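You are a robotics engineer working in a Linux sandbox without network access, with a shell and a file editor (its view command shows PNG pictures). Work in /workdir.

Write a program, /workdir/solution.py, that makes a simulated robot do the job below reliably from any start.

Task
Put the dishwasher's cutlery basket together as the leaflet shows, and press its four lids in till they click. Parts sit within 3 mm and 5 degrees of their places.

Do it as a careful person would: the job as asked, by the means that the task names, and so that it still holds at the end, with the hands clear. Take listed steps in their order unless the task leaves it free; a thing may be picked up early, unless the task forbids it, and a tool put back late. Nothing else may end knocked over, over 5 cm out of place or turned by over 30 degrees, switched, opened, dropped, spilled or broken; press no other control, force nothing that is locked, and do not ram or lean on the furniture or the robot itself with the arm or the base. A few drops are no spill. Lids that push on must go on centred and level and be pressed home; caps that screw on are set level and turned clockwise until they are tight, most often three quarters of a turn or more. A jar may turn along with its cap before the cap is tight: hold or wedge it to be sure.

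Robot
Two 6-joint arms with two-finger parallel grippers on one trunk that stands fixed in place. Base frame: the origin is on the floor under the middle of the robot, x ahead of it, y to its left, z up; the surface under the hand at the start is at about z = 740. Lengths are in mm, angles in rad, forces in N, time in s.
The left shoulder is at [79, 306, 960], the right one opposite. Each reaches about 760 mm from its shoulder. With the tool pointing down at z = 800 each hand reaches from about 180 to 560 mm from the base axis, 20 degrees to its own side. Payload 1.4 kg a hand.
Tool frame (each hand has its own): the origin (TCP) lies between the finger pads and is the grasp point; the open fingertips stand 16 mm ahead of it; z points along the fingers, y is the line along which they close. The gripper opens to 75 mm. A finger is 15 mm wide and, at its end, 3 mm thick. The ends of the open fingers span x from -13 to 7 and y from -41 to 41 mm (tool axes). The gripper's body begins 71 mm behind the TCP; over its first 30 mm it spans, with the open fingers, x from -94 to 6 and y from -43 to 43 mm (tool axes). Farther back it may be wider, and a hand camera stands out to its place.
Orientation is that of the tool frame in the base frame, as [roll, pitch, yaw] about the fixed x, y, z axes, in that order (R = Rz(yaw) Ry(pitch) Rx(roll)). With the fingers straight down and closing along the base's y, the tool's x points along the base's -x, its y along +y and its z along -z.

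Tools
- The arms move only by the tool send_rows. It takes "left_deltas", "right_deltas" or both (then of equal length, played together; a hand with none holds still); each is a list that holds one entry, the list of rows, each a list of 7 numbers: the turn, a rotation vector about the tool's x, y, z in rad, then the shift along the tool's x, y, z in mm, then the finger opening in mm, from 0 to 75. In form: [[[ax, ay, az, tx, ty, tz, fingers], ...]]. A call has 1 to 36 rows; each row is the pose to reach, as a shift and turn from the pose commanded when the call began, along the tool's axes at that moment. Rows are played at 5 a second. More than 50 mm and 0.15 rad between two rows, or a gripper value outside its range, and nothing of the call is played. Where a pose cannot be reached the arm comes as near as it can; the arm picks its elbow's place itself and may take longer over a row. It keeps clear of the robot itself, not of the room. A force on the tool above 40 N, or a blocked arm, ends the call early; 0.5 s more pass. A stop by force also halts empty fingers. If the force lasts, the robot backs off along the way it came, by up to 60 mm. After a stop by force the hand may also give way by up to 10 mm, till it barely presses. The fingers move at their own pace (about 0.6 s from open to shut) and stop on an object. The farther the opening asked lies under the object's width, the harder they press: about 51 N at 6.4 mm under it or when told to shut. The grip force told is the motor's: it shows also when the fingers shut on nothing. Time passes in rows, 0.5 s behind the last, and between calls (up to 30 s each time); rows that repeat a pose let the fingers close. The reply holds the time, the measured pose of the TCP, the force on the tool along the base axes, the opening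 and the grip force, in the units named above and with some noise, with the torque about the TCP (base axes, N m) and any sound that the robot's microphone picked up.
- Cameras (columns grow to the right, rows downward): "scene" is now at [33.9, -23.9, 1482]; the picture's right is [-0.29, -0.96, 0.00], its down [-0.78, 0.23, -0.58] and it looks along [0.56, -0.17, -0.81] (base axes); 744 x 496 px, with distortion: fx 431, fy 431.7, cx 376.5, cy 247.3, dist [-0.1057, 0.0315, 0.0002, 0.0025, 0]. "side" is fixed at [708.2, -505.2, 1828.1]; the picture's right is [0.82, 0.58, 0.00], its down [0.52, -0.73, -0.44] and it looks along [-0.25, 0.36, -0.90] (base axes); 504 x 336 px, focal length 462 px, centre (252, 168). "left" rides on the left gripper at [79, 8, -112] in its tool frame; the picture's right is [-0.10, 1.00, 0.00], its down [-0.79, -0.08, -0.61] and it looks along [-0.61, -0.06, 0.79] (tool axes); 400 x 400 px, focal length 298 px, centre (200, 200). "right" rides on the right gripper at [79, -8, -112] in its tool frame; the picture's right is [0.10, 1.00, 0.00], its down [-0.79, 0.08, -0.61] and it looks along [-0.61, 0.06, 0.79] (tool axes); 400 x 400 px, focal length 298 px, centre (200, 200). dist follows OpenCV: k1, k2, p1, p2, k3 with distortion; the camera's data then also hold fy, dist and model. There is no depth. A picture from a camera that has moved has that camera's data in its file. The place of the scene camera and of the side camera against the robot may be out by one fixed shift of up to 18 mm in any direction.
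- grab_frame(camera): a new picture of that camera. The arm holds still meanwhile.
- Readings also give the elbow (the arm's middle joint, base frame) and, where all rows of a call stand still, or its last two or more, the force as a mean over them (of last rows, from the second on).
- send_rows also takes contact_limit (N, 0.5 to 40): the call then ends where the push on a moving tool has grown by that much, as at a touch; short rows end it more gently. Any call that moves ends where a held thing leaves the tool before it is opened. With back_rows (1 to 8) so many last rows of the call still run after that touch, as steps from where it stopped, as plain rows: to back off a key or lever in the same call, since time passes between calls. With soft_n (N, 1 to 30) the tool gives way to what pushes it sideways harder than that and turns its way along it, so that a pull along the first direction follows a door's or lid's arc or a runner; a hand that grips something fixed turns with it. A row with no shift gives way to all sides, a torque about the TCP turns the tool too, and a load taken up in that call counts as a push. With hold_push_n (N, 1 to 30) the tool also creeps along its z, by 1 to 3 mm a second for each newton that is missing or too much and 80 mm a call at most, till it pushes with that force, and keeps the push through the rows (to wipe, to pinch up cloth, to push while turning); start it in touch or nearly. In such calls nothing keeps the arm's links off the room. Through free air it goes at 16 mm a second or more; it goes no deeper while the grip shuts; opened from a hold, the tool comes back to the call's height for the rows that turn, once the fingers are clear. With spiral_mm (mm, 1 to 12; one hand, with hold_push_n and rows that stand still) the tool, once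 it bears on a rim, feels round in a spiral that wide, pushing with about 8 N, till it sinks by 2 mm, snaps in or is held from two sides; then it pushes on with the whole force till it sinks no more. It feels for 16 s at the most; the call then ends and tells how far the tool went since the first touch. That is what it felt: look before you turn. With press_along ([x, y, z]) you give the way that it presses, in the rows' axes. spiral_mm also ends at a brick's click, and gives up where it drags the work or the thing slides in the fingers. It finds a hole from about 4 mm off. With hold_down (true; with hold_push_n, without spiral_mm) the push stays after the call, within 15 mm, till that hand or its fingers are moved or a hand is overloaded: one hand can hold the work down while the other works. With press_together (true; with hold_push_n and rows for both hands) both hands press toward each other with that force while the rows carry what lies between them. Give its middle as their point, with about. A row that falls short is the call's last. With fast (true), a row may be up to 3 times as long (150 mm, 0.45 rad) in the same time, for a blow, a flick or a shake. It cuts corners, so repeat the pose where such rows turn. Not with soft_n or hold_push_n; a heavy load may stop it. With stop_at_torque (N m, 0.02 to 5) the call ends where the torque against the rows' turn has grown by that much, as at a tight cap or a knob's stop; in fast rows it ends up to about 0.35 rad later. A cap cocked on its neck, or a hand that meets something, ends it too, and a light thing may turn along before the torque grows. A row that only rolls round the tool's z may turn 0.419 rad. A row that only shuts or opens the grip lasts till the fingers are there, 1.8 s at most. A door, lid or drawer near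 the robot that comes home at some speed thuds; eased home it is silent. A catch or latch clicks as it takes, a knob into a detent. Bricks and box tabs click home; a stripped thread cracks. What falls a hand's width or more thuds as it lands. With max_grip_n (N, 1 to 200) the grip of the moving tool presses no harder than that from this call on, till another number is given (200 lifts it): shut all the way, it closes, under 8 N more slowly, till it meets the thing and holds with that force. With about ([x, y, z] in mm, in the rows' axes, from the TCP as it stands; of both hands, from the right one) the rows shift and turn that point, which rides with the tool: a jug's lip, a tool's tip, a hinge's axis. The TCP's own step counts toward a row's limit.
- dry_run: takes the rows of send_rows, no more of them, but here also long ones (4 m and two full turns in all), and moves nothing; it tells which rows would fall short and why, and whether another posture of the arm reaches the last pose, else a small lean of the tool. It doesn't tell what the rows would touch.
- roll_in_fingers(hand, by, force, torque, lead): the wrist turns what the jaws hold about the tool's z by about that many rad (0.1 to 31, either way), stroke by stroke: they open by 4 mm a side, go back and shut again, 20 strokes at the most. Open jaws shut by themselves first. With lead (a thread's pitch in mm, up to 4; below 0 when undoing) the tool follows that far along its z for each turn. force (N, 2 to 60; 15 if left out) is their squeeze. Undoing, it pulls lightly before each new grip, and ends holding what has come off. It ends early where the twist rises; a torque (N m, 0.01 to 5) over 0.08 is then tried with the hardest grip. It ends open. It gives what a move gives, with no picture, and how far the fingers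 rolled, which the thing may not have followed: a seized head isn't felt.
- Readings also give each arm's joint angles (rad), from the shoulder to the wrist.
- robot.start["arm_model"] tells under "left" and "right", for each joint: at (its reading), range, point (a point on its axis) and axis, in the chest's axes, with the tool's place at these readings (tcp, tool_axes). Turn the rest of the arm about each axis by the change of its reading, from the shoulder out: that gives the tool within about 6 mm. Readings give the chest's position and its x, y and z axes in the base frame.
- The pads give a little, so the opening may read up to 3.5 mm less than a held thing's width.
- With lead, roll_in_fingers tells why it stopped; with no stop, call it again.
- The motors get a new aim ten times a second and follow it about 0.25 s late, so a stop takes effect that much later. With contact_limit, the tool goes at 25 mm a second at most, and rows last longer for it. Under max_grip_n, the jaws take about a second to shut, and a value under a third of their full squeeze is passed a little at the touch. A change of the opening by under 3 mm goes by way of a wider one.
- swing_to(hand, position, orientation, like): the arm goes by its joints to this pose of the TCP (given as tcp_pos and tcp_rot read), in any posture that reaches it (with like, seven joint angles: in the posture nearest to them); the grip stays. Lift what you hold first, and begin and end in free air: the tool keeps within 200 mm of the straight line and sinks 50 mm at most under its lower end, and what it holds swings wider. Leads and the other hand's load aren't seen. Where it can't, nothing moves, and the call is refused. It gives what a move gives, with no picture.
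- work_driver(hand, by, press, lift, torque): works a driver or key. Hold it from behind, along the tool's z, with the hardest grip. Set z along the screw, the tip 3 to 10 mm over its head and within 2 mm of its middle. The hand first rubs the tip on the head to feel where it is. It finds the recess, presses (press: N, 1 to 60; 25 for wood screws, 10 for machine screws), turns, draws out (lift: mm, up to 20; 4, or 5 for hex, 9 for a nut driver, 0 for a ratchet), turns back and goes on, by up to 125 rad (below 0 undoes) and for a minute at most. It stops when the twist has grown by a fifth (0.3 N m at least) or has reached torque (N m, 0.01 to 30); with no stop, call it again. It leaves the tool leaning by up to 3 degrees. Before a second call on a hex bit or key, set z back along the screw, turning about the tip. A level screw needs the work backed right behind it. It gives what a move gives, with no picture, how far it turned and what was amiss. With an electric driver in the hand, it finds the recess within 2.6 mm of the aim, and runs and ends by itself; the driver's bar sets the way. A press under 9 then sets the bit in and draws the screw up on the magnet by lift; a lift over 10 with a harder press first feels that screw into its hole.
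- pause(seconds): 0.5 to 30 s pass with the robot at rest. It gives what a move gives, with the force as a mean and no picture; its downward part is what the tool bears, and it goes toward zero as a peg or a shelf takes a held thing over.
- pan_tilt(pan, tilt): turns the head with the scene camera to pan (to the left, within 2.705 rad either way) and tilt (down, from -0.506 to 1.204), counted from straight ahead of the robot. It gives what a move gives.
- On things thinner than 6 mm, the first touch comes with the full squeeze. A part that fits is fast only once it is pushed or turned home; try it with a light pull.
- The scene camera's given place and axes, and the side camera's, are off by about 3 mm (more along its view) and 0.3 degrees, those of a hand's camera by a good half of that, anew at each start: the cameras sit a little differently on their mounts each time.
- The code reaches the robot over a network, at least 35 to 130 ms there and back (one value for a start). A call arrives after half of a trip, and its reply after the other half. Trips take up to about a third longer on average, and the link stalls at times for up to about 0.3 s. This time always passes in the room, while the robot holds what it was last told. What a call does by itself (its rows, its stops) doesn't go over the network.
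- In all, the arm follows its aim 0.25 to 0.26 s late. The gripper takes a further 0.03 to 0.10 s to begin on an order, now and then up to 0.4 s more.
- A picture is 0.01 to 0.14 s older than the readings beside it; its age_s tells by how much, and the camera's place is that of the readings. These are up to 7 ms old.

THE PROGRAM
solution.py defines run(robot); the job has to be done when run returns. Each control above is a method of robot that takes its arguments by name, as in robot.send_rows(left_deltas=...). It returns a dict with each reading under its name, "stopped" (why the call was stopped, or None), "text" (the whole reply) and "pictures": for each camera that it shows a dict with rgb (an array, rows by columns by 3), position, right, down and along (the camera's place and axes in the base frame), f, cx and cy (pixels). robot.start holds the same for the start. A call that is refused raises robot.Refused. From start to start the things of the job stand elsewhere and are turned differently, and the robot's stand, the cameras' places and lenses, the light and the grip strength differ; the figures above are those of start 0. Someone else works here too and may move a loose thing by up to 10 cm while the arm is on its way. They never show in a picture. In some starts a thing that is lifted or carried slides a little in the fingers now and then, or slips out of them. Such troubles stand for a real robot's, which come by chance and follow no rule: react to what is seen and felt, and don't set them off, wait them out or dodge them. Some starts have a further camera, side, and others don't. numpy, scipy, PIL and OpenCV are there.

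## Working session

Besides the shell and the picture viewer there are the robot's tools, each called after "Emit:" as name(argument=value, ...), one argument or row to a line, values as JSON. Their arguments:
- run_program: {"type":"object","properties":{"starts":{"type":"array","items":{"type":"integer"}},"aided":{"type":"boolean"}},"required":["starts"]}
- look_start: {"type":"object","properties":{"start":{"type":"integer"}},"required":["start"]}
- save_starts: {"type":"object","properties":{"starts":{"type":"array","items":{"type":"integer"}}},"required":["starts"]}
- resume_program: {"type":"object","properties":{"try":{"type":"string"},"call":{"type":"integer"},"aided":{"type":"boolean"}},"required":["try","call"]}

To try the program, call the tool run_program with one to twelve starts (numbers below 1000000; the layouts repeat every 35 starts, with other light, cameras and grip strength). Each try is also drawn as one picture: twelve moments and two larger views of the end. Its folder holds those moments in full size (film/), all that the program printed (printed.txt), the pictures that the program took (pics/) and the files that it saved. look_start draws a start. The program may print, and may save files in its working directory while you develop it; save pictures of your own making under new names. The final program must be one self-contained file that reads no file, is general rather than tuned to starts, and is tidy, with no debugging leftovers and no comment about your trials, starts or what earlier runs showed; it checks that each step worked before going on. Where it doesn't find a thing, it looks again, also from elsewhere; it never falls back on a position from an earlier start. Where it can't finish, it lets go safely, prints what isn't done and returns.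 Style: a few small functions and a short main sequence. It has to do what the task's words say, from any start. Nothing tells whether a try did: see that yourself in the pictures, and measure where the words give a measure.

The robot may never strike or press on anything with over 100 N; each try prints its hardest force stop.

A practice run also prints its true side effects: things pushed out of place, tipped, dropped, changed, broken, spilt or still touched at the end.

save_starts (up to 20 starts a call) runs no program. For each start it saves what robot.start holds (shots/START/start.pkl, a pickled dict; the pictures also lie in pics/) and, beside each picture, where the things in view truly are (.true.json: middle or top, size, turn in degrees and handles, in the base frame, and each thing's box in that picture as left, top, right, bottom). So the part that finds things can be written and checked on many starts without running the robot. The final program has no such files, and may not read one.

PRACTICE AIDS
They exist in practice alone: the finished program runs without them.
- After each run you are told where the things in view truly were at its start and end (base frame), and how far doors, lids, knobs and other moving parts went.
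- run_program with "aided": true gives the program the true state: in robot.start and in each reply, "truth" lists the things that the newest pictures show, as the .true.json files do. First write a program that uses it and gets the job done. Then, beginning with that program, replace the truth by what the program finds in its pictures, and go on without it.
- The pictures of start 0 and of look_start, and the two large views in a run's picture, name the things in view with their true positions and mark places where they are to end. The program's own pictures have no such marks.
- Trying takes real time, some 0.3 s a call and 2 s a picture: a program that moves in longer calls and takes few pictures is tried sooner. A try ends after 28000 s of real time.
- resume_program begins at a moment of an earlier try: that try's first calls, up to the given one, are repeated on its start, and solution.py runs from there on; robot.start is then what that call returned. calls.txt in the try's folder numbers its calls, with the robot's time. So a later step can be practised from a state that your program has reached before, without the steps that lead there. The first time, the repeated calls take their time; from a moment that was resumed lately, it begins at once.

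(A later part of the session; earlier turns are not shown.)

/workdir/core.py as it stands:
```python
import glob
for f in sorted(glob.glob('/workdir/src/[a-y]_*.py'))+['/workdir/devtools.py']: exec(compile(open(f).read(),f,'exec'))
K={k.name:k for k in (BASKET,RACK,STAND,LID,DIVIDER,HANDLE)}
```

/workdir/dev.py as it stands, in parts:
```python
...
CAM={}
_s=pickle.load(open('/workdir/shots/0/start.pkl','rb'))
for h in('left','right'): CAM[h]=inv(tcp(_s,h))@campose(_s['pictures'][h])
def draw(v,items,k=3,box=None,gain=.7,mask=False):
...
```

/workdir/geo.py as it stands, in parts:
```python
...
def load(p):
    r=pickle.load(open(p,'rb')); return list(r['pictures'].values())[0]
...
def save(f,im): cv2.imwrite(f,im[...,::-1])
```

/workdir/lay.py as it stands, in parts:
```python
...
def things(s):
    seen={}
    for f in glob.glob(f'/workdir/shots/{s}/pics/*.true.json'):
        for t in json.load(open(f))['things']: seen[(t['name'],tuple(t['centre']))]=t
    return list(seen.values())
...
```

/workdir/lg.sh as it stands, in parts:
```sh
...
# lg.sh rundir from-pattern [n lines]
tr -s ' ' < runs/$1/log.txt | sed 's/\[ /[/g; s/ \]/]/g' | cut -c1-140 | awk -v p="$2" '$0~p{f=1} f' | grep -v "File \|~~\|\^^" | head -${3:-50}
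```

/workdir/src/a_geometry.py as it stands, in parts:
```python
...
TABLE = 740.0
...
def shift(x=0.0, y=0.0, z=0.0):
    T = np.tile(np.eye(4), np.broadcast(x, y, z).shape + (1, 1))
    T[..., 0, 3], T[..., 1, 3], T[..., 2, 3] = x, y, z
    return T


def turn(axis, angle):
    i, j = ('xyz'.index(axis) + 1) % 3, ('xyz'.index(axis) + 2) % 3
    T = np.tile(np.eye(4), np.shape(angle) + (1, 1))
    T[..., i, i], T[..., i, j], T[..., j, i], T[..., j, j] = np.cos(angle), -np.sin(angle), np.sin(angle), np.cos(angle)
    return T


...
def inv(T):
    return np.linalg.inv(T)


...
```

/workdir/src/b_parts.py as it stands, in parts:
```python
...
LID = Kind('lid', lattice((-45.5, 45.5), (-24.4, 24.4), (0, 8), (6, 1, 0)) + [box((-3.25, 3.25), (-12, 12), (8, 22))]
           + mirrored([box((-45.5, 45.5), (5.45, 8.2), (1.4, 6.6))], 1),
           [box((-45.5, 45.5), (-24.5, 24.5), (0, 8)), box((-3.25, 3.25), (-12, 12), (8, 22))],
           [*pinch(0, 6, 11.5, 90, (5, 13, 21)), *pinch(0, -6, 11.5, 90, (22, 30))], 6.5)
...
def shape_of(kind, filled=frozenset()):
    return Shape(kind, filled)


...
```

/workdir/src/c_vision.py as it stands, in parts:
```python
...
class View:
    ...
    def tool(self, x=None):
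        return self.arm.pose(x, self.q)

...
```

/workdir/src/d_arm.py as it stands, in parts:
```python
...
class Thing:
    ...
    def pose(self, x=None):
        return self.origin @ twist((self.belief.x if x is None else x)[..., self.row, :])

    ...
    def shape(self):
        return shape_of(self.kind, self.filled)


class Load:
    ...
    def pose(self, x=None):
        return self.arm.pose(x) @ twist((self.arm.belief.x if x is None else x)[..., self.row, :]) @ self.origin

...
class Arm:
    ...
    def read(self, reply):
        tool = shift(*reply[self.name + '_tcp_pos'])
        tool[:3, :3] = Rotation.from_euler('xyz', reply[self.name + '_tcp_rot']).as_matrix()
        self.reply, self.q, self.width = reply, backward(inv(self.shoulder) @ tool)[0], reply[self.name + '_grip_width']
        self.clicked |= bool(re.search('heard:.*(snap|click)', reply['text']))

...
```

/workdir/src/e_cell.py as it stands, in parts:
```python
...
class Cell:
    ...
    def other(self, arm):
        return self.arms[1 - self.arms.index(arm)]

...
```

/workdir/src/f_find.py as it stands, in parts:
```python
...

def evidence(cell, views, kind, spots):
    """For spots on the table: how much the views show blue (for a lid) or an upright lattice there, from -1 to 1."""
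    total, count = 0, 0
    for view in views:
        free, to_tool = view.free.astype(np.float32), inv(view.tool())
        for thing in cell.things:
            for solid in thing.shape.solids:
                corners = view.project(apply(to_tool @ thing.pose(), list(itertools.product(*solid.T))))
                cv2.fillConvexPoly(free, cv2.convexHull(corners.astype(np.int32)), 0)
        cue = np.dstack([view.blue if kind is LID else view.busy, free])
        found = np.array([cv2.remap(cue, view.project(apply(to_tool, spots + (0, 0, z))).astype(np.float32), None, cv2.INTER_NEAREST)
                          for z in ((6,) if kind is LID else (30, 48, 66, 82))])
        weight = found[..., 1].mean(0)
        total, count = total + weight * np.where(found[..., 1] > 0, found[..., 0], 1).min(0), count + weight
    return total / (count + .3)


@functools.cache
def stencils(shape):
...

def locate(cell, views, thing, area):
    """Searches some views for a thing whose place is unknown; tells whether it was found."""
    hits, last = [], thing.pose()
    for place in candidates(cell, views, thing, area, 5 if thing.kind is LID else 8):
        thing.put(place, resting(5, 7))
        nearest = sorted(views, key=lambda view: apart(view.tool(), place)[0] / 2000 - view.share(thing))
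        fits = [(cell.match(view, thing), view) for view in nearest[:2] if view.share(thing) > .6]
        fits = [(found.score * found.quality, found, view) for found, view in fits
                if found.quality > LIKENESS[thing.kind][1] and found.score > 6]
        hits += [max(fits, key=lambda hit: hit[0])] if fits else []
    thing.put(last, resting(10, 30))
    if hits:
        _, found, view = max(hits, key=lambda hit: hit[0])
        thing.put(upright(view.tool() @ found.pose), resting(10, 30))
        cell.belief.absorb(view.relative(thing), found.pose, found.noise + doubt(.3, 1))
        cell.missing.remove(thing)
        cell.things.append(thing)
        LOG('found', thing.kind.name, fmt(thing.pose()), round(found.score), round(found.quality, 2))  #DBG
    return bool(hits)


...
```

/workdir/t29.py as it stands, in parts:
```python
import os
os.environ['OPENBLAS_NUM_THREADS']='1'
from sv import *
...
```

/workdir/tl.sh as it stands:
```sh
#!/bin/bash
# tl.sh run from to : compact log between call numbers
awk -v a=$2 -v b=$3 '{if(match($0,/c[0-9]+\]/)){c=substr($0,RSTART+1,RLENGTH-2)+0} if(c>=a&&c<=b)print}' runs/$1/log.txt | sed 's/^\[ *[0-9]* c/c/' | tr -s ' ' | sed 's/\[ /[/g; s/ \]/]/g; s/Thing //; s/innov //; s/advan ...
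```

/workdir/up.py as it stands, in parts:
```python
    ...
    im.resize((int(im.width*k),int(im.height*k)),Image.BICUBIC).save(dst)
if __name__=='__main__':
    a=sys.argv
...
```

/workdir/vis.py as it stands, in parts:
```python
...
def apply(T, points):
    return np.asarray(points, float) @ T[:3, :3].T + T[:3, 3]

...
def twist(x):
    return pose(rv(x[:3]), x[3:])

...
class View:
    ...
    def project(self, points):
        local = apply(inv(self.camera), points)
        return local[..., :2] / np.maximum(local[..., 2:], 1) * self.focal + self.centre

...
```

Emit:
run_program(
  starts=[1015,68,24,1,27,1021,8,14],
  aided=true,
)

```text
start 1015: the program ran to its end; ended at 572 s after 363 calls; force stops 0; side effects: none; picture: runs/036_start1015/film.png
truly, at the start (base frame, mm): dishwasher cutlery basket middle [560.0, -107.0, 787.0], turned -95.0 degrees; basket divider middle [535.0, 136.0, 787.0], turned 9.0 degrees; basket divider middle [542.0, 97.0, 787.0], turned 9.0 degrees; basket divider middle [548.0, 57.0, 787.0], turned 9.0 degrees; basket handle middle [528.0, -315.0, 813.0], turned 27.0 degrees; slotted basket lid middle [314.0, 127.0, 751.0], turned -176.0 degrees; slotted basket lid middle [417.0, -120.0, 751.0], turned -117.0 degrees; slotted basket lid middle [350.0, -226.0, 751.0], turned 9.0 degrees; slotted basket lid middle [372.0, -321.0, 751.0], turned 4.0 degrees; gear cover middle [328.0, 451.0, 752.0], turned -90.0 degrees; toothed window arm middle [324.0, 280.0, 746.0], turned -88.0 degrees; bronze foot bearing middle [425.0, 406.0, 746.0], turned -90.0 degrees; thumb nut middle [425.0, 466.0, 747.0], turned -90.0 degrees; toothed window arm middle [408.0, 280.0, 746.0], turned -93.0 degrees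; handle stand middle [528.0, -315.0, 751.0], turned 27.0 degrees; spacer ring middle [500.0, 261.0, 744.0], turned -90.0 degrees
truly, at the end (base frame, mm): dishwasher cutlery basket middle [560.0, -106.0, 787.0], turned -95.0 degrees; basket divider middle [497.0, 205.0, 749.0], turned 13.0 degrees; basket divider middle [540.0, 99.0, 787.0], turned 9.0 degrees; basket divider middle [547.0, 60.0, 787.0], turned 9.0 degrees; basket handle middle [485.0, -249.0, 801.0], turned 14.0 degrees; slotted basket lid middle [314.0, 127.0, 751.0], turned -176.0 degrees; slotted basket lid middle [417.0, -120.0, 751.0], turned -117.0 degrees; slotted basket lid middle [350.0, -226.0, 751.0], turned 9.0 degrees; slotted basket lid middle [365.0, -322.0, 751.0], turned 5.0 degrees; gear cover middle [328.0, 451.0, 752.0], turned -90.0 degrees; toothed window arm middle [324.0, 280.0, 746.0], turned -88.0 degrees; bronze foot bearing middle [425.0, 406.0, 746.0], turned -90.0 degrees; thumb nut middle [425.0, 466.0, 747.0], turned -90.0 degrees; toothed window arm middle [408.0, 280.0, 746.0], turned -93.0 degrees; gear top plate middle [328.0, 651.0, 748.0], turned -92.0 degrees; handle stand middle [527.0, -313.0, 751.0], turned 28.0 degrees

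start 68: the program ran to its end; ended at 663 s after 417 calls; force stops 0; side effects: none; picture: runs/036_start68/film.png
truly, at the start (base frame, mm): dishwasher cutlery basket middle [445.0, -48.0, 787.0], turned 62.0 degrees; basket divider middle [331.0, 235.0, 787.0], turned -17.0 degrees; basket divider middle [320.0, 196.0, 787.0], turned -17.0 degrees; basket divider middle [308.0, 158.0, 787.0], turned -17.0 degrees; basket handle middle [395.0, -230.0, 813.0], turned -9.0 degrees; slotted basket lid middle [205.0, 223.0, 751.0], turned 71.0 degrees; slotted basket lid middle [238.0, 33.0, 751.0], turned 162.0 degrees; slotted basket lid middle [233.0, -96.0, 751.0], turned 38.0 degrees; slotted basket lid middle [231.0, -214.0, 751.0], turned 36.0 degrees; handle stand middle [395.0, -230.0, 751.0], turned -9.0 degrees; divider stand middle [320.0, 196.0, 751.0], turned -17.0 degrees; bamboo linen tray middle [400.0, -455.0, 762.0], turned -90.0 degrees; spacer ring middle [400.0, 303.0, 744.0], turned -90.0 degrees; track shoe middle [460.0, 303.0, 746.0], turned -90.0 degrees; spacer ring middle [400.0, 361.0, 744.0], turned -90.0 degrees; toothed window arm middle [308.0, 380.0, 746.0], turned -93.0 degrees
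truly, at the end (base frame, mm): dishwasher cutlery basket middle [445.0, -48.0, 787.0], turned 62.0 degrees; basket divider middle [333.0, 235.0, 787.0], turned -17.0 degrees; basket divider middle [317.0, 185.0, 803.0], turned -17.0 degrees; basket divider middle [308.0, 159.0, 787.0], turned -17.0 degrees; basket handle middle [409.0, -169.0, 807.0], turned -11.0 degrees; slotted basket lid middle [205.0, 223.0, 751.0], turned 71.0 degrees; slotted basket lid middle [238.0, 33.0, 751.0], turned 162.0 degrees; slotted basket lid middle [233.0, -96.0, 751.0], turned 38.0 degrees; slotted basket lid middle [231.0, -214.0, 751.0], turned 36.0 degrees; toothed window arm middle [224.0, 380.0, 746.0], turned -88.0 degrees; toothed window arm middle [308.0, 380.0, 746.0], turned -93.0 degrees; gear cover middle [228.0, 551.0, 752.0], turned -90.0 degrees; spacer ring middle [400.0, 361.0, 744.0], turned -90.0 degrees; bamboo linen tray middle [400.0, -455.0, 762.0], turned -90.0 degrees; spacer ring middle [400.0, 303.0, 744.0], turned -90.0 degrees; thumb nut middle [325.0, 566.0, 747.0], turned -90.0 degrees

start 24: the program ran to its end; ended at 373 s after 214 calls; force stops 0; side effects: none; picture: runs/036_start24/film.png
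truly, at the start (base frame, mm): dishwasher cutlery basket middle [615.0, -19.0, 787.0], turned 20.0 degrees; basket divider middle [553.0, 218.0, 787.0], turned 0.0 degrees; basket divider middle [553.0, 178.0, 787.0], turned 0.0 degrees; basket divider middle [553.0, 138.0, 787.0], turned 0.0 degrees; basket handle middle [545.0, -178.0, 813.0], turned 14.0 degrees; slotted basket lid middle [435.0, 283.0, 751.0], turned -60.0 degrees; slotted basket lid middle [421.0, 127.0, 751.0], turned -171.0 degrees; slotted basket lid middle [437.0, -26.0, 751.0], turned -90.0 degrees; slotted basket lid middle [399.0, -173.0, 751.0], turned -105.0 degrees; toothed window arm middle [424.0, 430.0, 746.0], turned -88.0 degrees; gear cover middle [428.0, 601.0, 752.0], turned -90.0 degrees; handle stand middle [545.0, -178.0, 751.0], turned 14.0 degrees; toothed window arm middle [508.0, 430.0, 746.0], turned -93.0 degrees; bronze foot bearing middle [525.0, 556.0, 746.0], turned -90.0 degrees; thumb nut middle [525.0, 616.0, 747.0], turned -90.0 degrees; spacer ring middle [600.0, 411.0, 744.0], turned -90.0 degrees
truly, at the end (base frame, mm): dishwasher cutlery basket middle [615.0, -18.0, 787.0], turned 19.0 degrees; basket divider middle [554.0, 219.0, 787.0], turned 0.0 degrees; basket divider middle [553.0, 180.0, 787.0], turned 0.0 degrees; basket divider middle [548.0, 160.0, 796.0], turned 0.0 degrees; basket handle middle [468.0, -133.0, 761.0], turned 1.0 degrees; slotted basket lid middle [435.0, 283.0, 751.0], turned -60.0 degrees; slotted basket lid middle [421.0, 127.0, 751.0], turned -171.0 degrees; slotted basket lid middle [437.0, -26.0, 751.0], turned -90.0 degrees; slotted basket lid middle [399.0, -173.0, 751.0], turned -105.0 degrees; toothed window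 arm middle [424.0, 430.0, 746.0], turned -88.0 degrees; gear cover middle [428.0, 601.0, 752.0], turned -90.0 degrees; toothed window arm middle [508.0, 430.0, 746.0], turned -93.0 degrees; thumb nut middle [525.0, 616.0, 747.0], turned -90.0 degrees; bamboo linen tray middle [600.0, -405.0, 762.0], turned -90.0 degrees; spacer ring middle [600.0, 411.0, 744.0], turned -90.0 degrees; spacer ring middle [600.0, 353.0, 744.0], turned -90.0 degrees

start 1: the program ran to its end; ended at 661 s after 390 calls; force stops 0; side effects: none; picture: runs/036_start1/film.png
truly, at the start (base frame, mm): dishwasher cutlery basket middle [430.0, -94.0, 787.0], turned 34.0 degrees; basket divider middle [415.0, 136.0, 787.0], turned 4.0 degrees; basket divider middle [418.0, 96.0, 787.0], turned 4.0 degrees; basket divider middle [421.0, 56.0, 787.0], turned 4.0 degrees; basket handle middle [438.0, -308.0, 813.0], turned 0.0 degrees; slotted basket lid middle [209.0, -135.0, 751.0], turned -16.0 degrees; slotted basket lid middle [231.0, 149.0, 751.0], turned -131.0 degrees; slotted basket lid middle [223.0, 34.0, 751.0], turned 98.0 degrees; slotted basket lid middle [274.0, -276.0, 751.0], turned -119.0 degrees; handle stand middle [438.0, -308.0, 751.0], turned 0.0 degrees; divider stand middle [418.0, 96.0, 751.0], turned 4.0 degrees; spacer ring middle [400.0, 253.0, 744.0], turned -90.0 degrees; bamboo linen tray middle [400.0, -505.0, 762.0], turned -90.0 degrees; track shoe middle [460.0, 253.0, 746.0], turned -90.0 degrees; spacer ring middle [400.0, 311.0, 744.0], turned -90.0 degrees; toothed window arm middle [308.0, 330.0, 746.0], turned -93.0 degrees
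truly, at the end (base frame, mm): dishwasher cutlery basket middle [429.0, -92.0, 787.0], turned 33.0 degrees; basket divider middle [415.0, 139.0, 787.0], turned 4.0 degrees; basket divider middle [418.0, 99.0, 787.0], turned 4.0 degrees; basket divider middle [341.0, 4.0, 741.0], turned -62.0 degrees; basket handle middle [450.0, -254.0, 757.0], turned -1.0 degrees; slotted basket lid middle [209.0, -135.0, 751.0], turned -16.0 degrees; slotted basket lid middle [231.0, 149.0, 751.0], turned -131.0 degrees; slotted basket lid middle [223.0, 34.0, 751.0], turned 98.0 degrees; slotted basket lid middle [274.0, -276.0, 751.0], turned -119.0 degrees; gear cover middle [228.0, 501.0, 752.0], turned -90.0 degrees; toothed window arm middle [224.0, 330.0, 746.0], turned -88.0 degrees; toothed window arm middle [308.0, 330.0, 746.0], turned -93.0 degrees; bronze foot bearing middle [325.0, 456.0, 746.0], turned -90.0 degrees; thumb nut middle [325.0, 516.0, 747.0], turned -90.0 degrees; spacer ring middle [400.0, 311.0, 744.0], turned -90.0 degrees; bamboo linen tray middle [400.0, -505.0, 762.0], turned -90.0 degrees

start 27: the program ran to its end; ended at 426 s after 261 calls; force stops 0; side effects: none; picture: runs/036_start27/film.png
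truly, at the start (base frame, mm): dishwasher cutlery basket middle [508.0, -135.0, 787.0], turned 11.0 degrees; basket divider middle [570.0, 196.0, 787.0], turned -2.0 degrees; basket divider middle [568.0, 156.0, 787.0], turned -2.0 degrees; basket divider middle [567.0, 116.0, 787.0], turned -2.0 degrees; basket handle middle [519.0, -296.0, 813.0], turned -15.0 degrees; slotted basket lid middle [341.0, 2.0, 751.0], turned 170.0 degrees; slotted basket lid middle [471.0, 21.0, 751.0], turned -151.0 degrees; slotted basket lid middle [330.0, -93.0, 751.0], turned -171.0 degrees; slotted basket lid middle [335.0, -287.0, 751.0], turned -155.0 degrees; gear cover middle [328.0, 501.0, 752.0], turned -90.0 degrees; toothed window arm middle [324.0, 330.0, 746.0], turned -88.0 degrees; toothed window arm middle [408.0, 330.0, 746.0], turned -93.0 degrees; bronze foot bearing middle [425.0, 456.0, 746.0], turned -90.0 degrees; thumb nut middle [425.0, 516.0, 747.0], turned -90.0 degrees; handle stand middle [519.0, -296.0, 751.0], turned -15.0 degrees; spacer ring middle [500.0, 311.0, 744.0], turned -90.0 degrees
truly, at the end (base frame, mm): dishwasher cutlery basket middle [508.0, -135.0, 787.0], turned 11.0 degrees; basket divider middle [556.0, 29.0, 746.0], turned -1.0 degrees; basket divider middle [568.0, 159.0, 787.0], turned -2.0 degrees; basket divider middle [567.0, 119.0, 787.0], turned -2.0 degrees; basket handle middle [453.0, -344.0, 783.0], turned -20.0 degrees; slotted basket lid middle [341.0, 2.0, 751.0], turned 170.0 degrees; slotted basket lid middle [471.0, 22.0, 751.0], turned -151.0 degrees; slotted basket lid middle [330.0, -93.0, 751.0], turned -171.0 degrees; slotted basket lid middle [335.0, -287.0, 751.0], turned -155.0 degrees; toothed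 window arm middle [324.0, 330.0, 746.0], turned -88.0 degrees; gear cover middle [328.0, 501.0, 752.0], turned -90.0 degrees; toothed window arm middle [408.0, 330.0, 746.0], turned -93.0 degrees; bronze foot bearing middle [425.0, 456.0, 746.0], turned -90.0 degrees; thumb nut middle [425.0, 516.0, 747.0], turned -90.0 degrees; bamboo linen tray middle [500.0, -505.0, 762.0], turned -90.0 degrees; spacer ring middle [500.0, 311.0, 744.0], turned -90.0 degrees

start 1021: the program ran to its end; ended at 524 s after 316 calls; force stops 0; side effects: none; picture: runs/036_start1021/film.png
truly, at the start (base frame, mm): dishwasher cutlery basket middle [513.0, -12.0, 787.0], turned 93.0 degrees; basket divider middle [523.0, 243.0, 787.0], turned -1.0 degrees; basket divider middle [522.0, 203.0, 787.0], turned -1.0 degrees; basket divider middle [521.0, 163.0, 787.0], turned -1.0 degrees; basket handle middle [429.0, -224.0, 813.0], turned -29.0 degrees; slotted basket lid middle [385.0, 106.0, 751.0], turned -61.0 degrees; slotted basket lid middle [384.0, -52.0, 751.0], turned 73.0 degrees; slotted basket lid middle [279.0, -95.0, 751.0], turned 160.0 degrees; slotted basket lid middle [274.0, -233.0, 751.0], turned 141.0 degrees; toothed window arm middle [274.0, 380.0, 746.0], turned -88.0 degrees; gear cover middle [278.0, 551.0, 752.0], turned -90.0 degrees; toothed window arm middle [358.0, 380.0, 746.0], turned -93.0 degrees; bronze foot bearing middle [375.0, 506.0, 746.0], turned -90.0 degrees; thumb nut middle [375.0, 566.0, 747.0], turned -90.0 degrees; spacer ring middle [450.0, 361.0, 744.0], turned -90.0 degrees; handle stand middle [429.0, -224.0, 751.0], turned -29.0 degrees
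truly, at the end (base frame, mm): dishwasher cutlery basket middle [513.0, -11.0, 787.0], turned 94.0 degrees; basket divider middle [529.0, 243.0, 787.0], turned -3.0 degrees; basket divider middle [526.0, 203.0, 787.0], turned -3.0 degrees; basket divider middle [515.0, 160.0, 803.0], turned -3.0 degrees; basket handle middle [417.0, -139.0, 791.0], turned -31.0 degrees; slotted basket lid middle [385.0, 106.0, 751.0], turned -61.0 degrees; slotted basket lid middle [384.0, -52.0, 751.0], turned 73.0 degrees; slotted basket lid middle [274.0, -93.0, 751.0], turned 159.0 degrees; slotted basket lid middle [274.0, -233.0, 751.0], turned 141.0 degrees; toothed window arm middle [274.0, 380.0, 746.0], turned -88.0 degrees; toothed window arm middle [358.0, 380.0, 746.0], turned -93.0 degrees; gear cover middle [278.0, 551.0, 752.0], turned -90.0 degrees; bronze foot bearing middle [375.0, 506.0, 746.0], turned -90.0 degrees; bamboo linen tray middle [450.0, -455.0, 762.0], turned -90.0 degrees; spacer ring middle [450.0, 361.0, 744.0], turned -90.0 degrees; thumb nut middle [375.0, 566.0, 747.0], turned -90.0 degrees

start 8: the program ran to its end; ended at 562 s after 344 calls; force stops 0; side effects: none; picture: runs/036_start8/film.png
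truly, at the start (base frame, mm): dishwasher cutlery basket middle [489.0, -47.0, 787.0], turned -94.0 degrees; basket divider middle [459.0, 221.0, 787.0], turned 36.0 degrees; basket divider middle [482.0, 188.0, 787.0], turned 36.0 degrees; basket divider middle [506.0, 156.0, 787.0], turned 36.0 degrees; basket handle middle [560.0, -221.0, 813.0], turned -7.0 degrees; slotted basket lid middle [341.0, 229.0, 751.0], turned -157.0 degrees; slotted basket lid middle [355.0, 105.0, 751.0], turned 77.0 degrees; slotted basket lid middle [292.0, -46.0, 751.0], turned 156.0 degrees; slotted basket lid middle [303.0, -221.0, 751.0], turned -61.0 degrees; toothed window arm middle [274.0, 380.0, 746.0], turned -88.0 degrees; gear cover middle [278.0, 551.0, 752.0], turned -90.0 degrees; toothed window arm middle [358.0, 380.0, 746.0], turned -93.0 degrees; bronze foot bearing middle [375.0, 506.0, 746.0], turned -90.0 degrees; thumb nut middle [375.0, 566.0, 747.0], turned -90.0 degrees; spacer ring middle [450.0, 361.0, 744.0], turned -90.0 degrees; handle stand middle [560.0, -221.0, 751.0], turned -7.0 degrees
truly, at the end (base frame, mm): dishwasher cutlery basket middle [489.0, -47.0, 787.0], turned -94.0 degrees; basket divider middle [457.0, 223.0, 787.0], turned 36.0 degrees; basket divider middle [486.0, 169.0, 796.0], turned 36.0 degrees; basket divider middle [505.0, 157.0, 787.0], turned 36.0 degrees; basket handle middle [513.0, -283.0, 780.0], turned -1.0 degrees; slotted basket lid middle [341.0, 229.0, 751.0], turned -157.0 degrees; slotted basket lid middle [355.0, 105.0, 751.0], turned 77.0 degrees; slotted basket lid middle [292.0, -46.0, 751.0], turned 156.0 degrees; slotted basket lid middle [303.0, -221.0, 751.0], turned -61.0 degrees; toothed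 window arm middle [274.0, 380.0, 746.0], turned -88.0 degrees; toothed window arm middle [358.0, 380.0, 746.0], turned -93.0 degrees; gear cover middle [278.0, 551.0, 752.0], turned -90.0 degrees; bronze foot bearing middle [375.0, 506.0, 746.0], turned -90.0 degrees; bamboo linen tray middle [450.0, -455.0, 762.0], turned -90.0 degrees; spacer ring middle [450.0, 361.0, 744.0], turned -90.0 degrees; thumb nut middle [375.0, 566.0, 747.0], turned -90.0 degrees

start 14: the program ran to its end; ended at 640 s after 394 calls; force stops 0; side effects: none; picture: runs/036_start14/film.png
truly, at the start (base frame, mm): dishwasher cutlery basket middle [509.0, -99.0, 787.0], turned -2.0 degrees; basket divider middle [517.0, 250.0, 787.0], turned 5.0 degrees; basket divider middle [520.0, 210.0, 787.0], turned 5.0 degrees; basket divider middle [523.0, 170.0, 787.0], turned 5.0 degrees; basket handle middle [467.0, -199.0, 813.0], turned -2.0 degrees; slotted basket lid middle [385.0, 227.0, 751.0], turned -151.0 degrees; slotted basket lid middle [356.0, 55.0, 751.0], turned 50.0 degrees; slotted basket lid middle [301.0, -115.0, 751.0], turned 88.0 degrees; slotted basket lid middle [523.0, 62.0, 751.0], turned -177.0 degrees; gear cover middle [328.0, 551.0, 752.0], turned -90.0 degrees; toothed window arm middle [323.0, 380.0, 746.0], turned -88.0 degrees; toothed window arm middle [407.0, 380.0, 746.0], turned -93.0 degrees; bronze foot bearing middle [425.0, 506.0, 746.0], turned -90.0 degrees; handle stand middle [467.0, -199.0, 751.0], turned -2.0 degrees; thumb nut middle [425.0, 566.0, 747.0], turned -90.0 degrees; spacer ring middle [500.0, 361.0, 744.0], turned -90.0 degrees
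truly, at the end (base frame, mm): dishwasher cutlery basket middle [509.0, -98.0, 787.0], turned -2.0 degrees; basket divider middle [524.0, 250.0, 787.0], turned 3.0 degrees; basket divider middle [507.0, 229.0, 796.0], turned 3.0 degrees; basket divider middle [528.0, 169.0, 787.0], turned 3.0 degrees; basket handle middle [316.0, -177.0, 755.0], turned -38.0 degrees; slotted basket lid middle [385.0, 227.0, 751.0], turned -151.0 degrees; slotted basket lid middle [356.0, 55.0, 751.0], turned 50.0 degrees; slotted basket lid middle [301.0, -115.0, 751.0], turned 88.0 degrees; slotted basket lid middle [523.0, 62.0, 751.0], turned -177.0 degrees; toothed window arm middle [323.0, 380.0, 746.0], turned -88.0 degrees; toothed window arm middle [407.0, 380.0, 746.0], turned -93.0 degrees; gear cover middle [328.0, 551.0, 752.0], turned -90.0 degrees; bronze foot bearing middle [425.0, 506.0, 746.0], turned -90.0 degrees; thumb nut middle [425.0, 566.0, 747.0], turned -90.0 degrees; bamboo linen tray middle [500.0, -455.0, 762.0], turned -90.0 degrees; spacer ring middle [500.0, 303.0, 744.0], turned -90.0 degrees
```

```bash
cd /workdir && for s in 1015 68 24 1 27 1021 8 14; do echo "$s: $(grep -h RESULT runs/036_start$s/log.txt | sed 's/.*RESULT//' | cut -c1-500)"; done
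```

```text
1015:  <the divider does not go back into its slot> d76 d32 h15 <the handle does not go back into its slot> h93 h13 drop189 [([485.0, -249.0, 801.0], 55)] drop123 [([497.0, 205.0, 749.0], 90)]
68:  d13 d14 <the handle does not go back into its slot> <the handle does not go back into its slot> <the handle does not go back into its slot> h186 h13 <the handle does not go back into its slot> h66 drop175 [] drop155 []
24:  d14 d34 h16 h14 h15 drop112 [([468.0, -133.0, 761.0], 96)] drop92 [([548.0, 160.0, 796.0], 31)]
1:  d13 d32 h14 h15 <the handle does not go back into its slot> <the handle does not go back into its slot> <the handle does not go back into its slot> h191 drop48 [([450.0, -254.0, 757.0], 101)] drop189 [([341.0, 4.0, 741.0], 90)]
27:  d35 d13 h59 h16 h14 drop82 [([453.0, -344.0, 783.0], 76)] drop179 [([556.0, 29.0, 746.0], 90)]
1021:  <the divider does not go back into its slot> d66 <the divider does not go back into its slot> d86 h23 h13 h13 drop161 [([417.0, -139.0, 791.0], 41)] drop59 []
8:  <the divider does not go back into its slot> d62 d31 <the handle does not go back into its slot> h77 h40 h14 drop116 [([513.0, -283.0, 780.0], 75)] drop67 [([486.0, 169.0, 796.0], 31)]
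14:  <the divider does not go back into its slot> <the divider does not go back into its slot> d118 d34 h14 <the handle does not go back into its slot> h80 h24 drop127 [([316.0, -177.0, 755.0], 81)] drop148 [([507.0, 229.0, 796.0], 31)]
```

```bash
cd /workdir && n=$(grep -n "TROUBLE the handle does not" runs/036_start68/log.txt | head -1 | sed 's/.* c\([0-9]*\)\].*/\1/'); ./tl.sh 036_start68 $((n-48)) $n 110 | head -42
```

```text
c78] gauge [0.07 0.11 -0.12 -0.18 0.02 0.68] width 2.6
c82] see#75 right stand s 20.5 q 1.3 [-0.03 -0.08 0.73 0.07 0.98 -0.46]
c84] p 0 short 5.1 err [0.04 0.1 0.28 0.6 0.86 4.94] z 25.5
c85] p 0.7 short 5.0 err [0.04 0.1 0.28 0.84 0.58 4.82] z 25.4
c86] p 1.4 short 5.0 err [-0.05 -0.02 0.47 0.66 1.52 4.91] z 25.4
c89] see#76 right stand s 20.8 q 1.31 [-0.08 -0.06 -0.07 0.82 -0.84 -0.26]
c91] p 0 short 5.0 err [-0.06 0.16 0.17 -0.61 0.37 4.73] z 25.2
c92] p 0.7 short 4.9 err [-0.06 0.16 0.17 -0.37 0.08 4.61] z 25.1
c93] p 1.4 short 4.8 err [0.1 0.11 0.22 -0.21 0.38 4.58] z 25.1
c97] see#77 right stand s 20.7 q 1.31 [0.03 -0.12 0.06 0.1 0.72 0.1]
c101] p 0 short 5.0 err [-0.06 0.05 0.01 -0.12 -0.44 4.93] z 25.4
c102] p 0.7 short 4.9 err [-0.06 0.11 0.18 -0.37 0.19 4.75] z 25.2
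c103] p 1.4 short 4.9 err [-0.01 0.11 0.03 -0.17 0.07 4.74] z 25.2
c106] see#78 right stand s 17.4 q 1.37 [-0.01 -0.02 0.01 0.48 0.39 -0.12]
c108] p 0 short 5.3 err [0.04 -0.1 0.21 0.07 -0.05 5.14] z 25.6
c109] p 0.7 short 5.2 err [0.04 -0.1 0.21 0.14 0.07 5.03] z 25.5
c110] p 1.4 short 5.1 err [0.04 -0.1 0.21 0.11 0.27 4.93] z 25.4
c112] see#79 right stand s 20.8 q 1.34 [-0.07 -0.01 -0.11 0.3 0.16 -0.34]
c114] p 0 short 5.2 err [-0.05 0.16 0.04 0.12 -0.38 4.97] z 25.5
c115] p 0.7 short 5.2 err [0.06 0.17 0.2 -0.06 0.37 4.88] z 25.4
c116] p 1.4 short 4.8 err [-0.18 -0.02 0.38 -0.05 1.02 4.74] z 25.2
c120] see#80 right stand s 20.5 q 1.3 [-0.06 -0.09 -0.1 0.83 -1.28 -0.43]
c124] p 0 short 5.2 err [0.05 -0.01 -0.09 0.86 0.27 5.13] z 25.7
c125] p 0.7 short 5.1 err [0.12 -0.01 -0.06 0.82 0.58 5.03] z 25.6
c126] p 1.4 short 5.0 err [0.18 0. 0.47 0.88 1.39 4.91] z 25.4
c126] TROUBLE the handle does not go back into its slot
```

```bash
cd /workdir && cat > fl.py <<'E'
import os
os.environ['OPENBLAS_NUM_THREADS']='1'
from core import *
import core,sys,glob,types
core.LOG=lambda *a:None;core.SHOW=lambda *a:None
class R0:
    def __init__(s): s.start=pickle.load(open('/workdir/shots/0/start.pkl','rb'))
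def fallen(path):
    d=pickle.load(open(path,'rb'));cell=Cell(R0());cell.belief.x,cell.belief.cov,cell.area=d['x'],d['cov'],d['area']
    for a,m,q in zip(cell.arms,d['mounts'],d['qs']): a.mount,a.q,a.aim,a.width=m,q,q,0.;a.opening=0.
    for name,filled,origin,row in d['things']:
        t=next(t for t in cell.missing if t.row==row);t.filled,t.origin=filled,origin;cell.missing.remove(t);cell.things.append(t)
    views=[]
    for v in d['views']:
        a=cell.arms[v['arm']=='right'];w=View(v,a);w.q=v['q'];views.append(w)
    return cell,views,K[d['kind']],d
if __name__=='__main__':
    ims=[]
    for p in sorted(glob.glob(f'runs/{sys.argv[1]}_*/fallen_{sys.argv[2]}.pkl')):
        cell,views,kind,d=fallen(p);v=views[3 if sys.argv[2]=='handle' else 0]
        im=np.ascontiguousarray(draw(v,[],k=.8));cv2.putText(im,p.split('/')[1][9:],(5,15),0,.5,(255,0,0));ims.append(im)
    while len(ims)%4: ims.append(ims[0]*0)
    save(f'v/{sys.argv[2]}.png',np.vstack([np.hstack(ims[i:i+4]) for i in range(0,len(ims),4)]))
E
python3 fl.py 036 handle; python3 fl.py 036 divider; python3 -c "
import cv2,numpy as np
cv2.imwrite('/workdir/v/a.png',np.vstack([cv2.imread('/workdir/v/handle.png'),cv2.imread('/workdir/v/divider.png')]))"
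```

```text
(no output)
```

View /workdir/v/a.png

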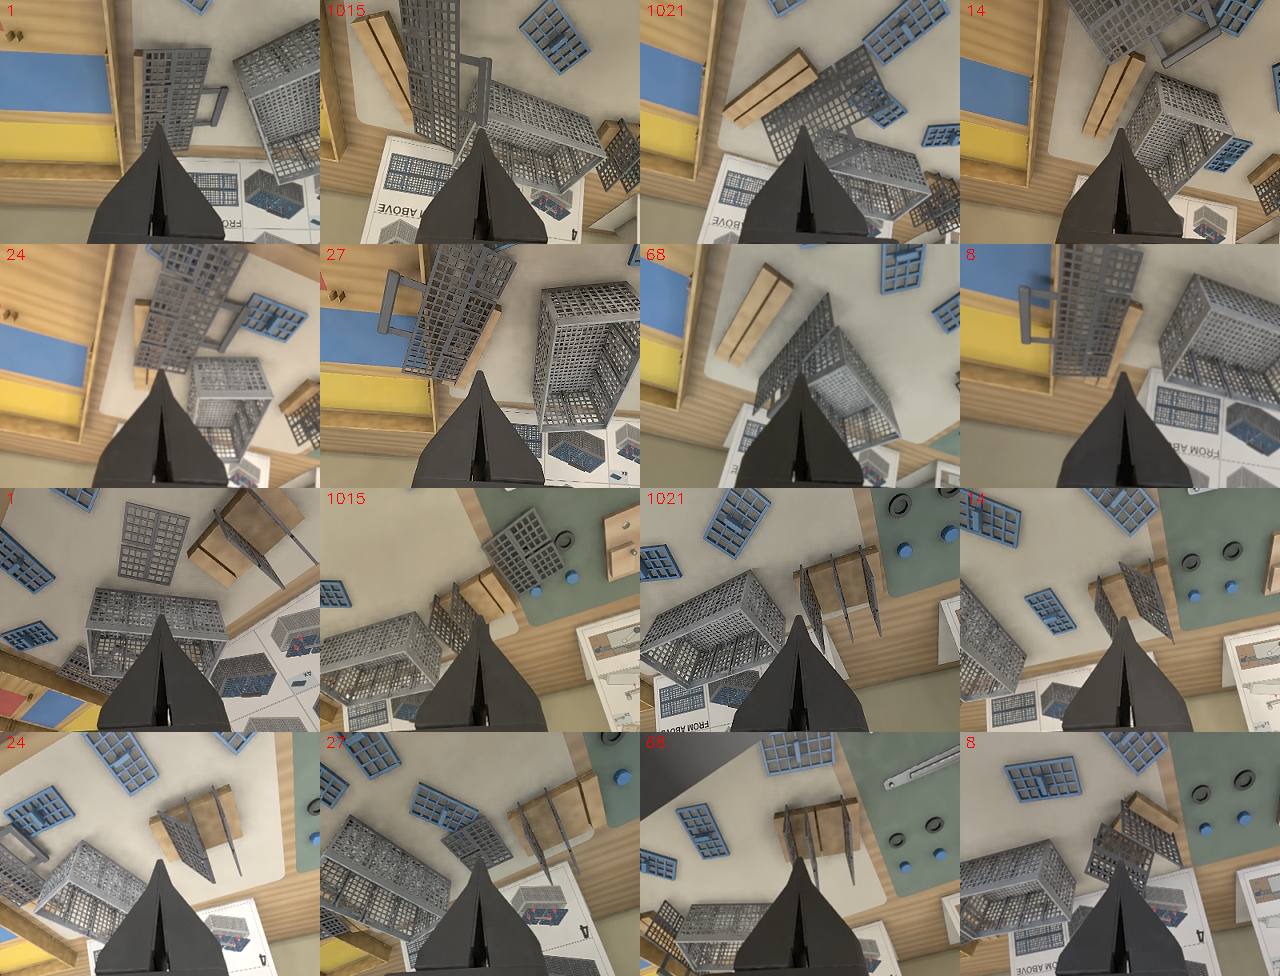

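```bash
cd /workdir && python3 - <<'E'
def sub(p,old,new):
    s=open(p).read()
    assert s.count(old)==1,(p,old,s.count(old))
    open(p,'w').write(s.replace(old,new))
s=open('src/f_find.py').read()
a=s.index('def evidence');b=s.index('@functools.cache')
s=s[:a]+'''def cues(cell, view, kind):
    """A function that tells how much a view shows blue (for a lid) or lattice at some points, from -1 to 1, and whether it shows them."""
    free, to_tool = view.free.astype(np.float32), inv(view.tool())
    for thing in cell.things:
        for solid in thing.shape.solids:
            corners = view.project(apply(to_tool @ thing.pose(), list(itertools.product(*solid.T))))
            cv2.fillConvexPoly(free, cv2.convexHull(corners.astype(np.int32)), 0)
    cue = np.dstack([view.blue if kind is LID else view.busy, free])
    return lambda points: cv2.remap(cue, view.project(apply(to_tool, points)).astype(np.float32), None, cv2.INTER_NEAREST)


def evidence(cell, views, kind, spots):
    """For spots on the table: how much the views show a lid or an upright lattice there."""
    total, count = 0, 0
    for cue in (cues(cell, view, kind) for view in views):
        found = np.array([cue(spots + (0, 0, z)) for z in ((6,) if kind is LID else (30, 48, 66, 82))])
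        weight = found[..., 1].mean(0)
        total, count = total + weight * np.where(found[..., 1] > 0, found[..., 0], 1).min(0), count + weight
    return total / (count + .3)


'''+s[b:]
s=s.replace('''def locate(cell''','''def tumbles(cell, views, kind, area):
    """The likeliest poses of a plate that has fallen within an area, found by letting random ones vie with each other."""
    random, seen, (half, _, top) = np.random.default_rng(cell.setbacks), [cues(cell, view, kind) for view in views], kind.solids[0][1]
    middle, ticks = shift(z=top / 2), np.array(list(itertools.product(np.linspace(-1, 1, 7), [0], np.linspace(-1, 1, 5))))
    within, around = ticks * (half - 8, 0, top / 2 - 8), (ticks * (half + 10, 0, top / 2 + 10))[np.abs(ticks).max(1) == 1]
    poses = shift(*random.uniform(*area, (6000, 2)).T) @ twist(np.c_[Rotation.random(6000, random).as_rotvec(), np.zeros((6000, 3))])
    poses = shift(z=TABLE - apply(poses, within)[..., 2].min(1) + random.uniform(0, 35, 6000)) @ poses
    for size in np.geomspace(1, .08, 12):
        found = np.array([cue(apply(poses, np.vstack([within, around]))) for cue in seen])
        lattice_there = found.prod(-1).sum(0) / (found[..., 1].sum(0) + .5)
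        best = poses[np.argsort(.6 * lattice_there[:, len(within):].mean(1) - lattice_there[:, :len(within)].mean(1))[:300]]
        poses = np.vstack([best, np.repeat(best, 9, 0) @ twist(random.normal(size=(2700, 6)) * size * (.3, .3, .3, 20, 20, 20))])
    return best[0] @ turn('y', np.arange(4) * np.pi / 2) @ inv(middle)


def locate(cell''')
open('src/f_find.py','w').write(s)
E
cat > t30.py <<'E'
from fl import *
ims=[]
for p in sorted(glob.glob(f'runs/036_*/fallen_{sys.argv[1]}.pkl')):
    cell,views,kind,d=fallen(p);t0=time.time()
    area=d['last'][:2,3]+[[-170],[170]]
    P=tumbles(cell,views,kind,area);mid=(0,0,kind.solids[0][1,2]/2)
    print(p[9:-19],len(views),apply(P[0],mid).round(0),np.degrees(np.arccos(np.abs(P[0][2,1]))).round(),[(t['centre'],t['tilt']) for t in d['truth'] if t['tilt']>3],f'{time.time()-t0:.1f}s')
    v=views[3 if sys.argv[1]=='handle' else 0];ims.append(draw(v,[(shape_of(kind),inv(v.tool())@P[0])],k=.8))
save('v/a.png',np.vstack([np.hstack(ims[i:i+4]) for i in range(0,len(ims),4)]))
E
python3 t30.py handle
```

```text
start 6 [ 442. -269.  770.] 26.0 [([450.0, -254.0, 757.0], 101)] 1.7s
start101 6 [ 725. -262.  770.] 70.0 [([485.0, -249.0, 801.0], 55)] 0.9s
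start102 6 [ 653. -176.  775.] 88.0 [([417.0, -139.0, 791.0], 41)] 0.9s
start1 6 [ 298. -190.  758.] 14.0 [([316.0, -177.0, 755.0], 81)] 1.0s
start2 6 [ 762. -107.  819.] 43.0 [([468.0, -133.0, 761.0], 96)] 0.9s
start2 6 [ 440. -328.  790.] 8.0 [([453.0, -344.0, 783.0], 76)] 0.9s
start6 6 [ 640. -109.  784.] 48.0 [] 0.9s
start 6 [627. -68. 784.] 78.0 [([513.0, -283.0, 780.0], 75)] 0.9s
```

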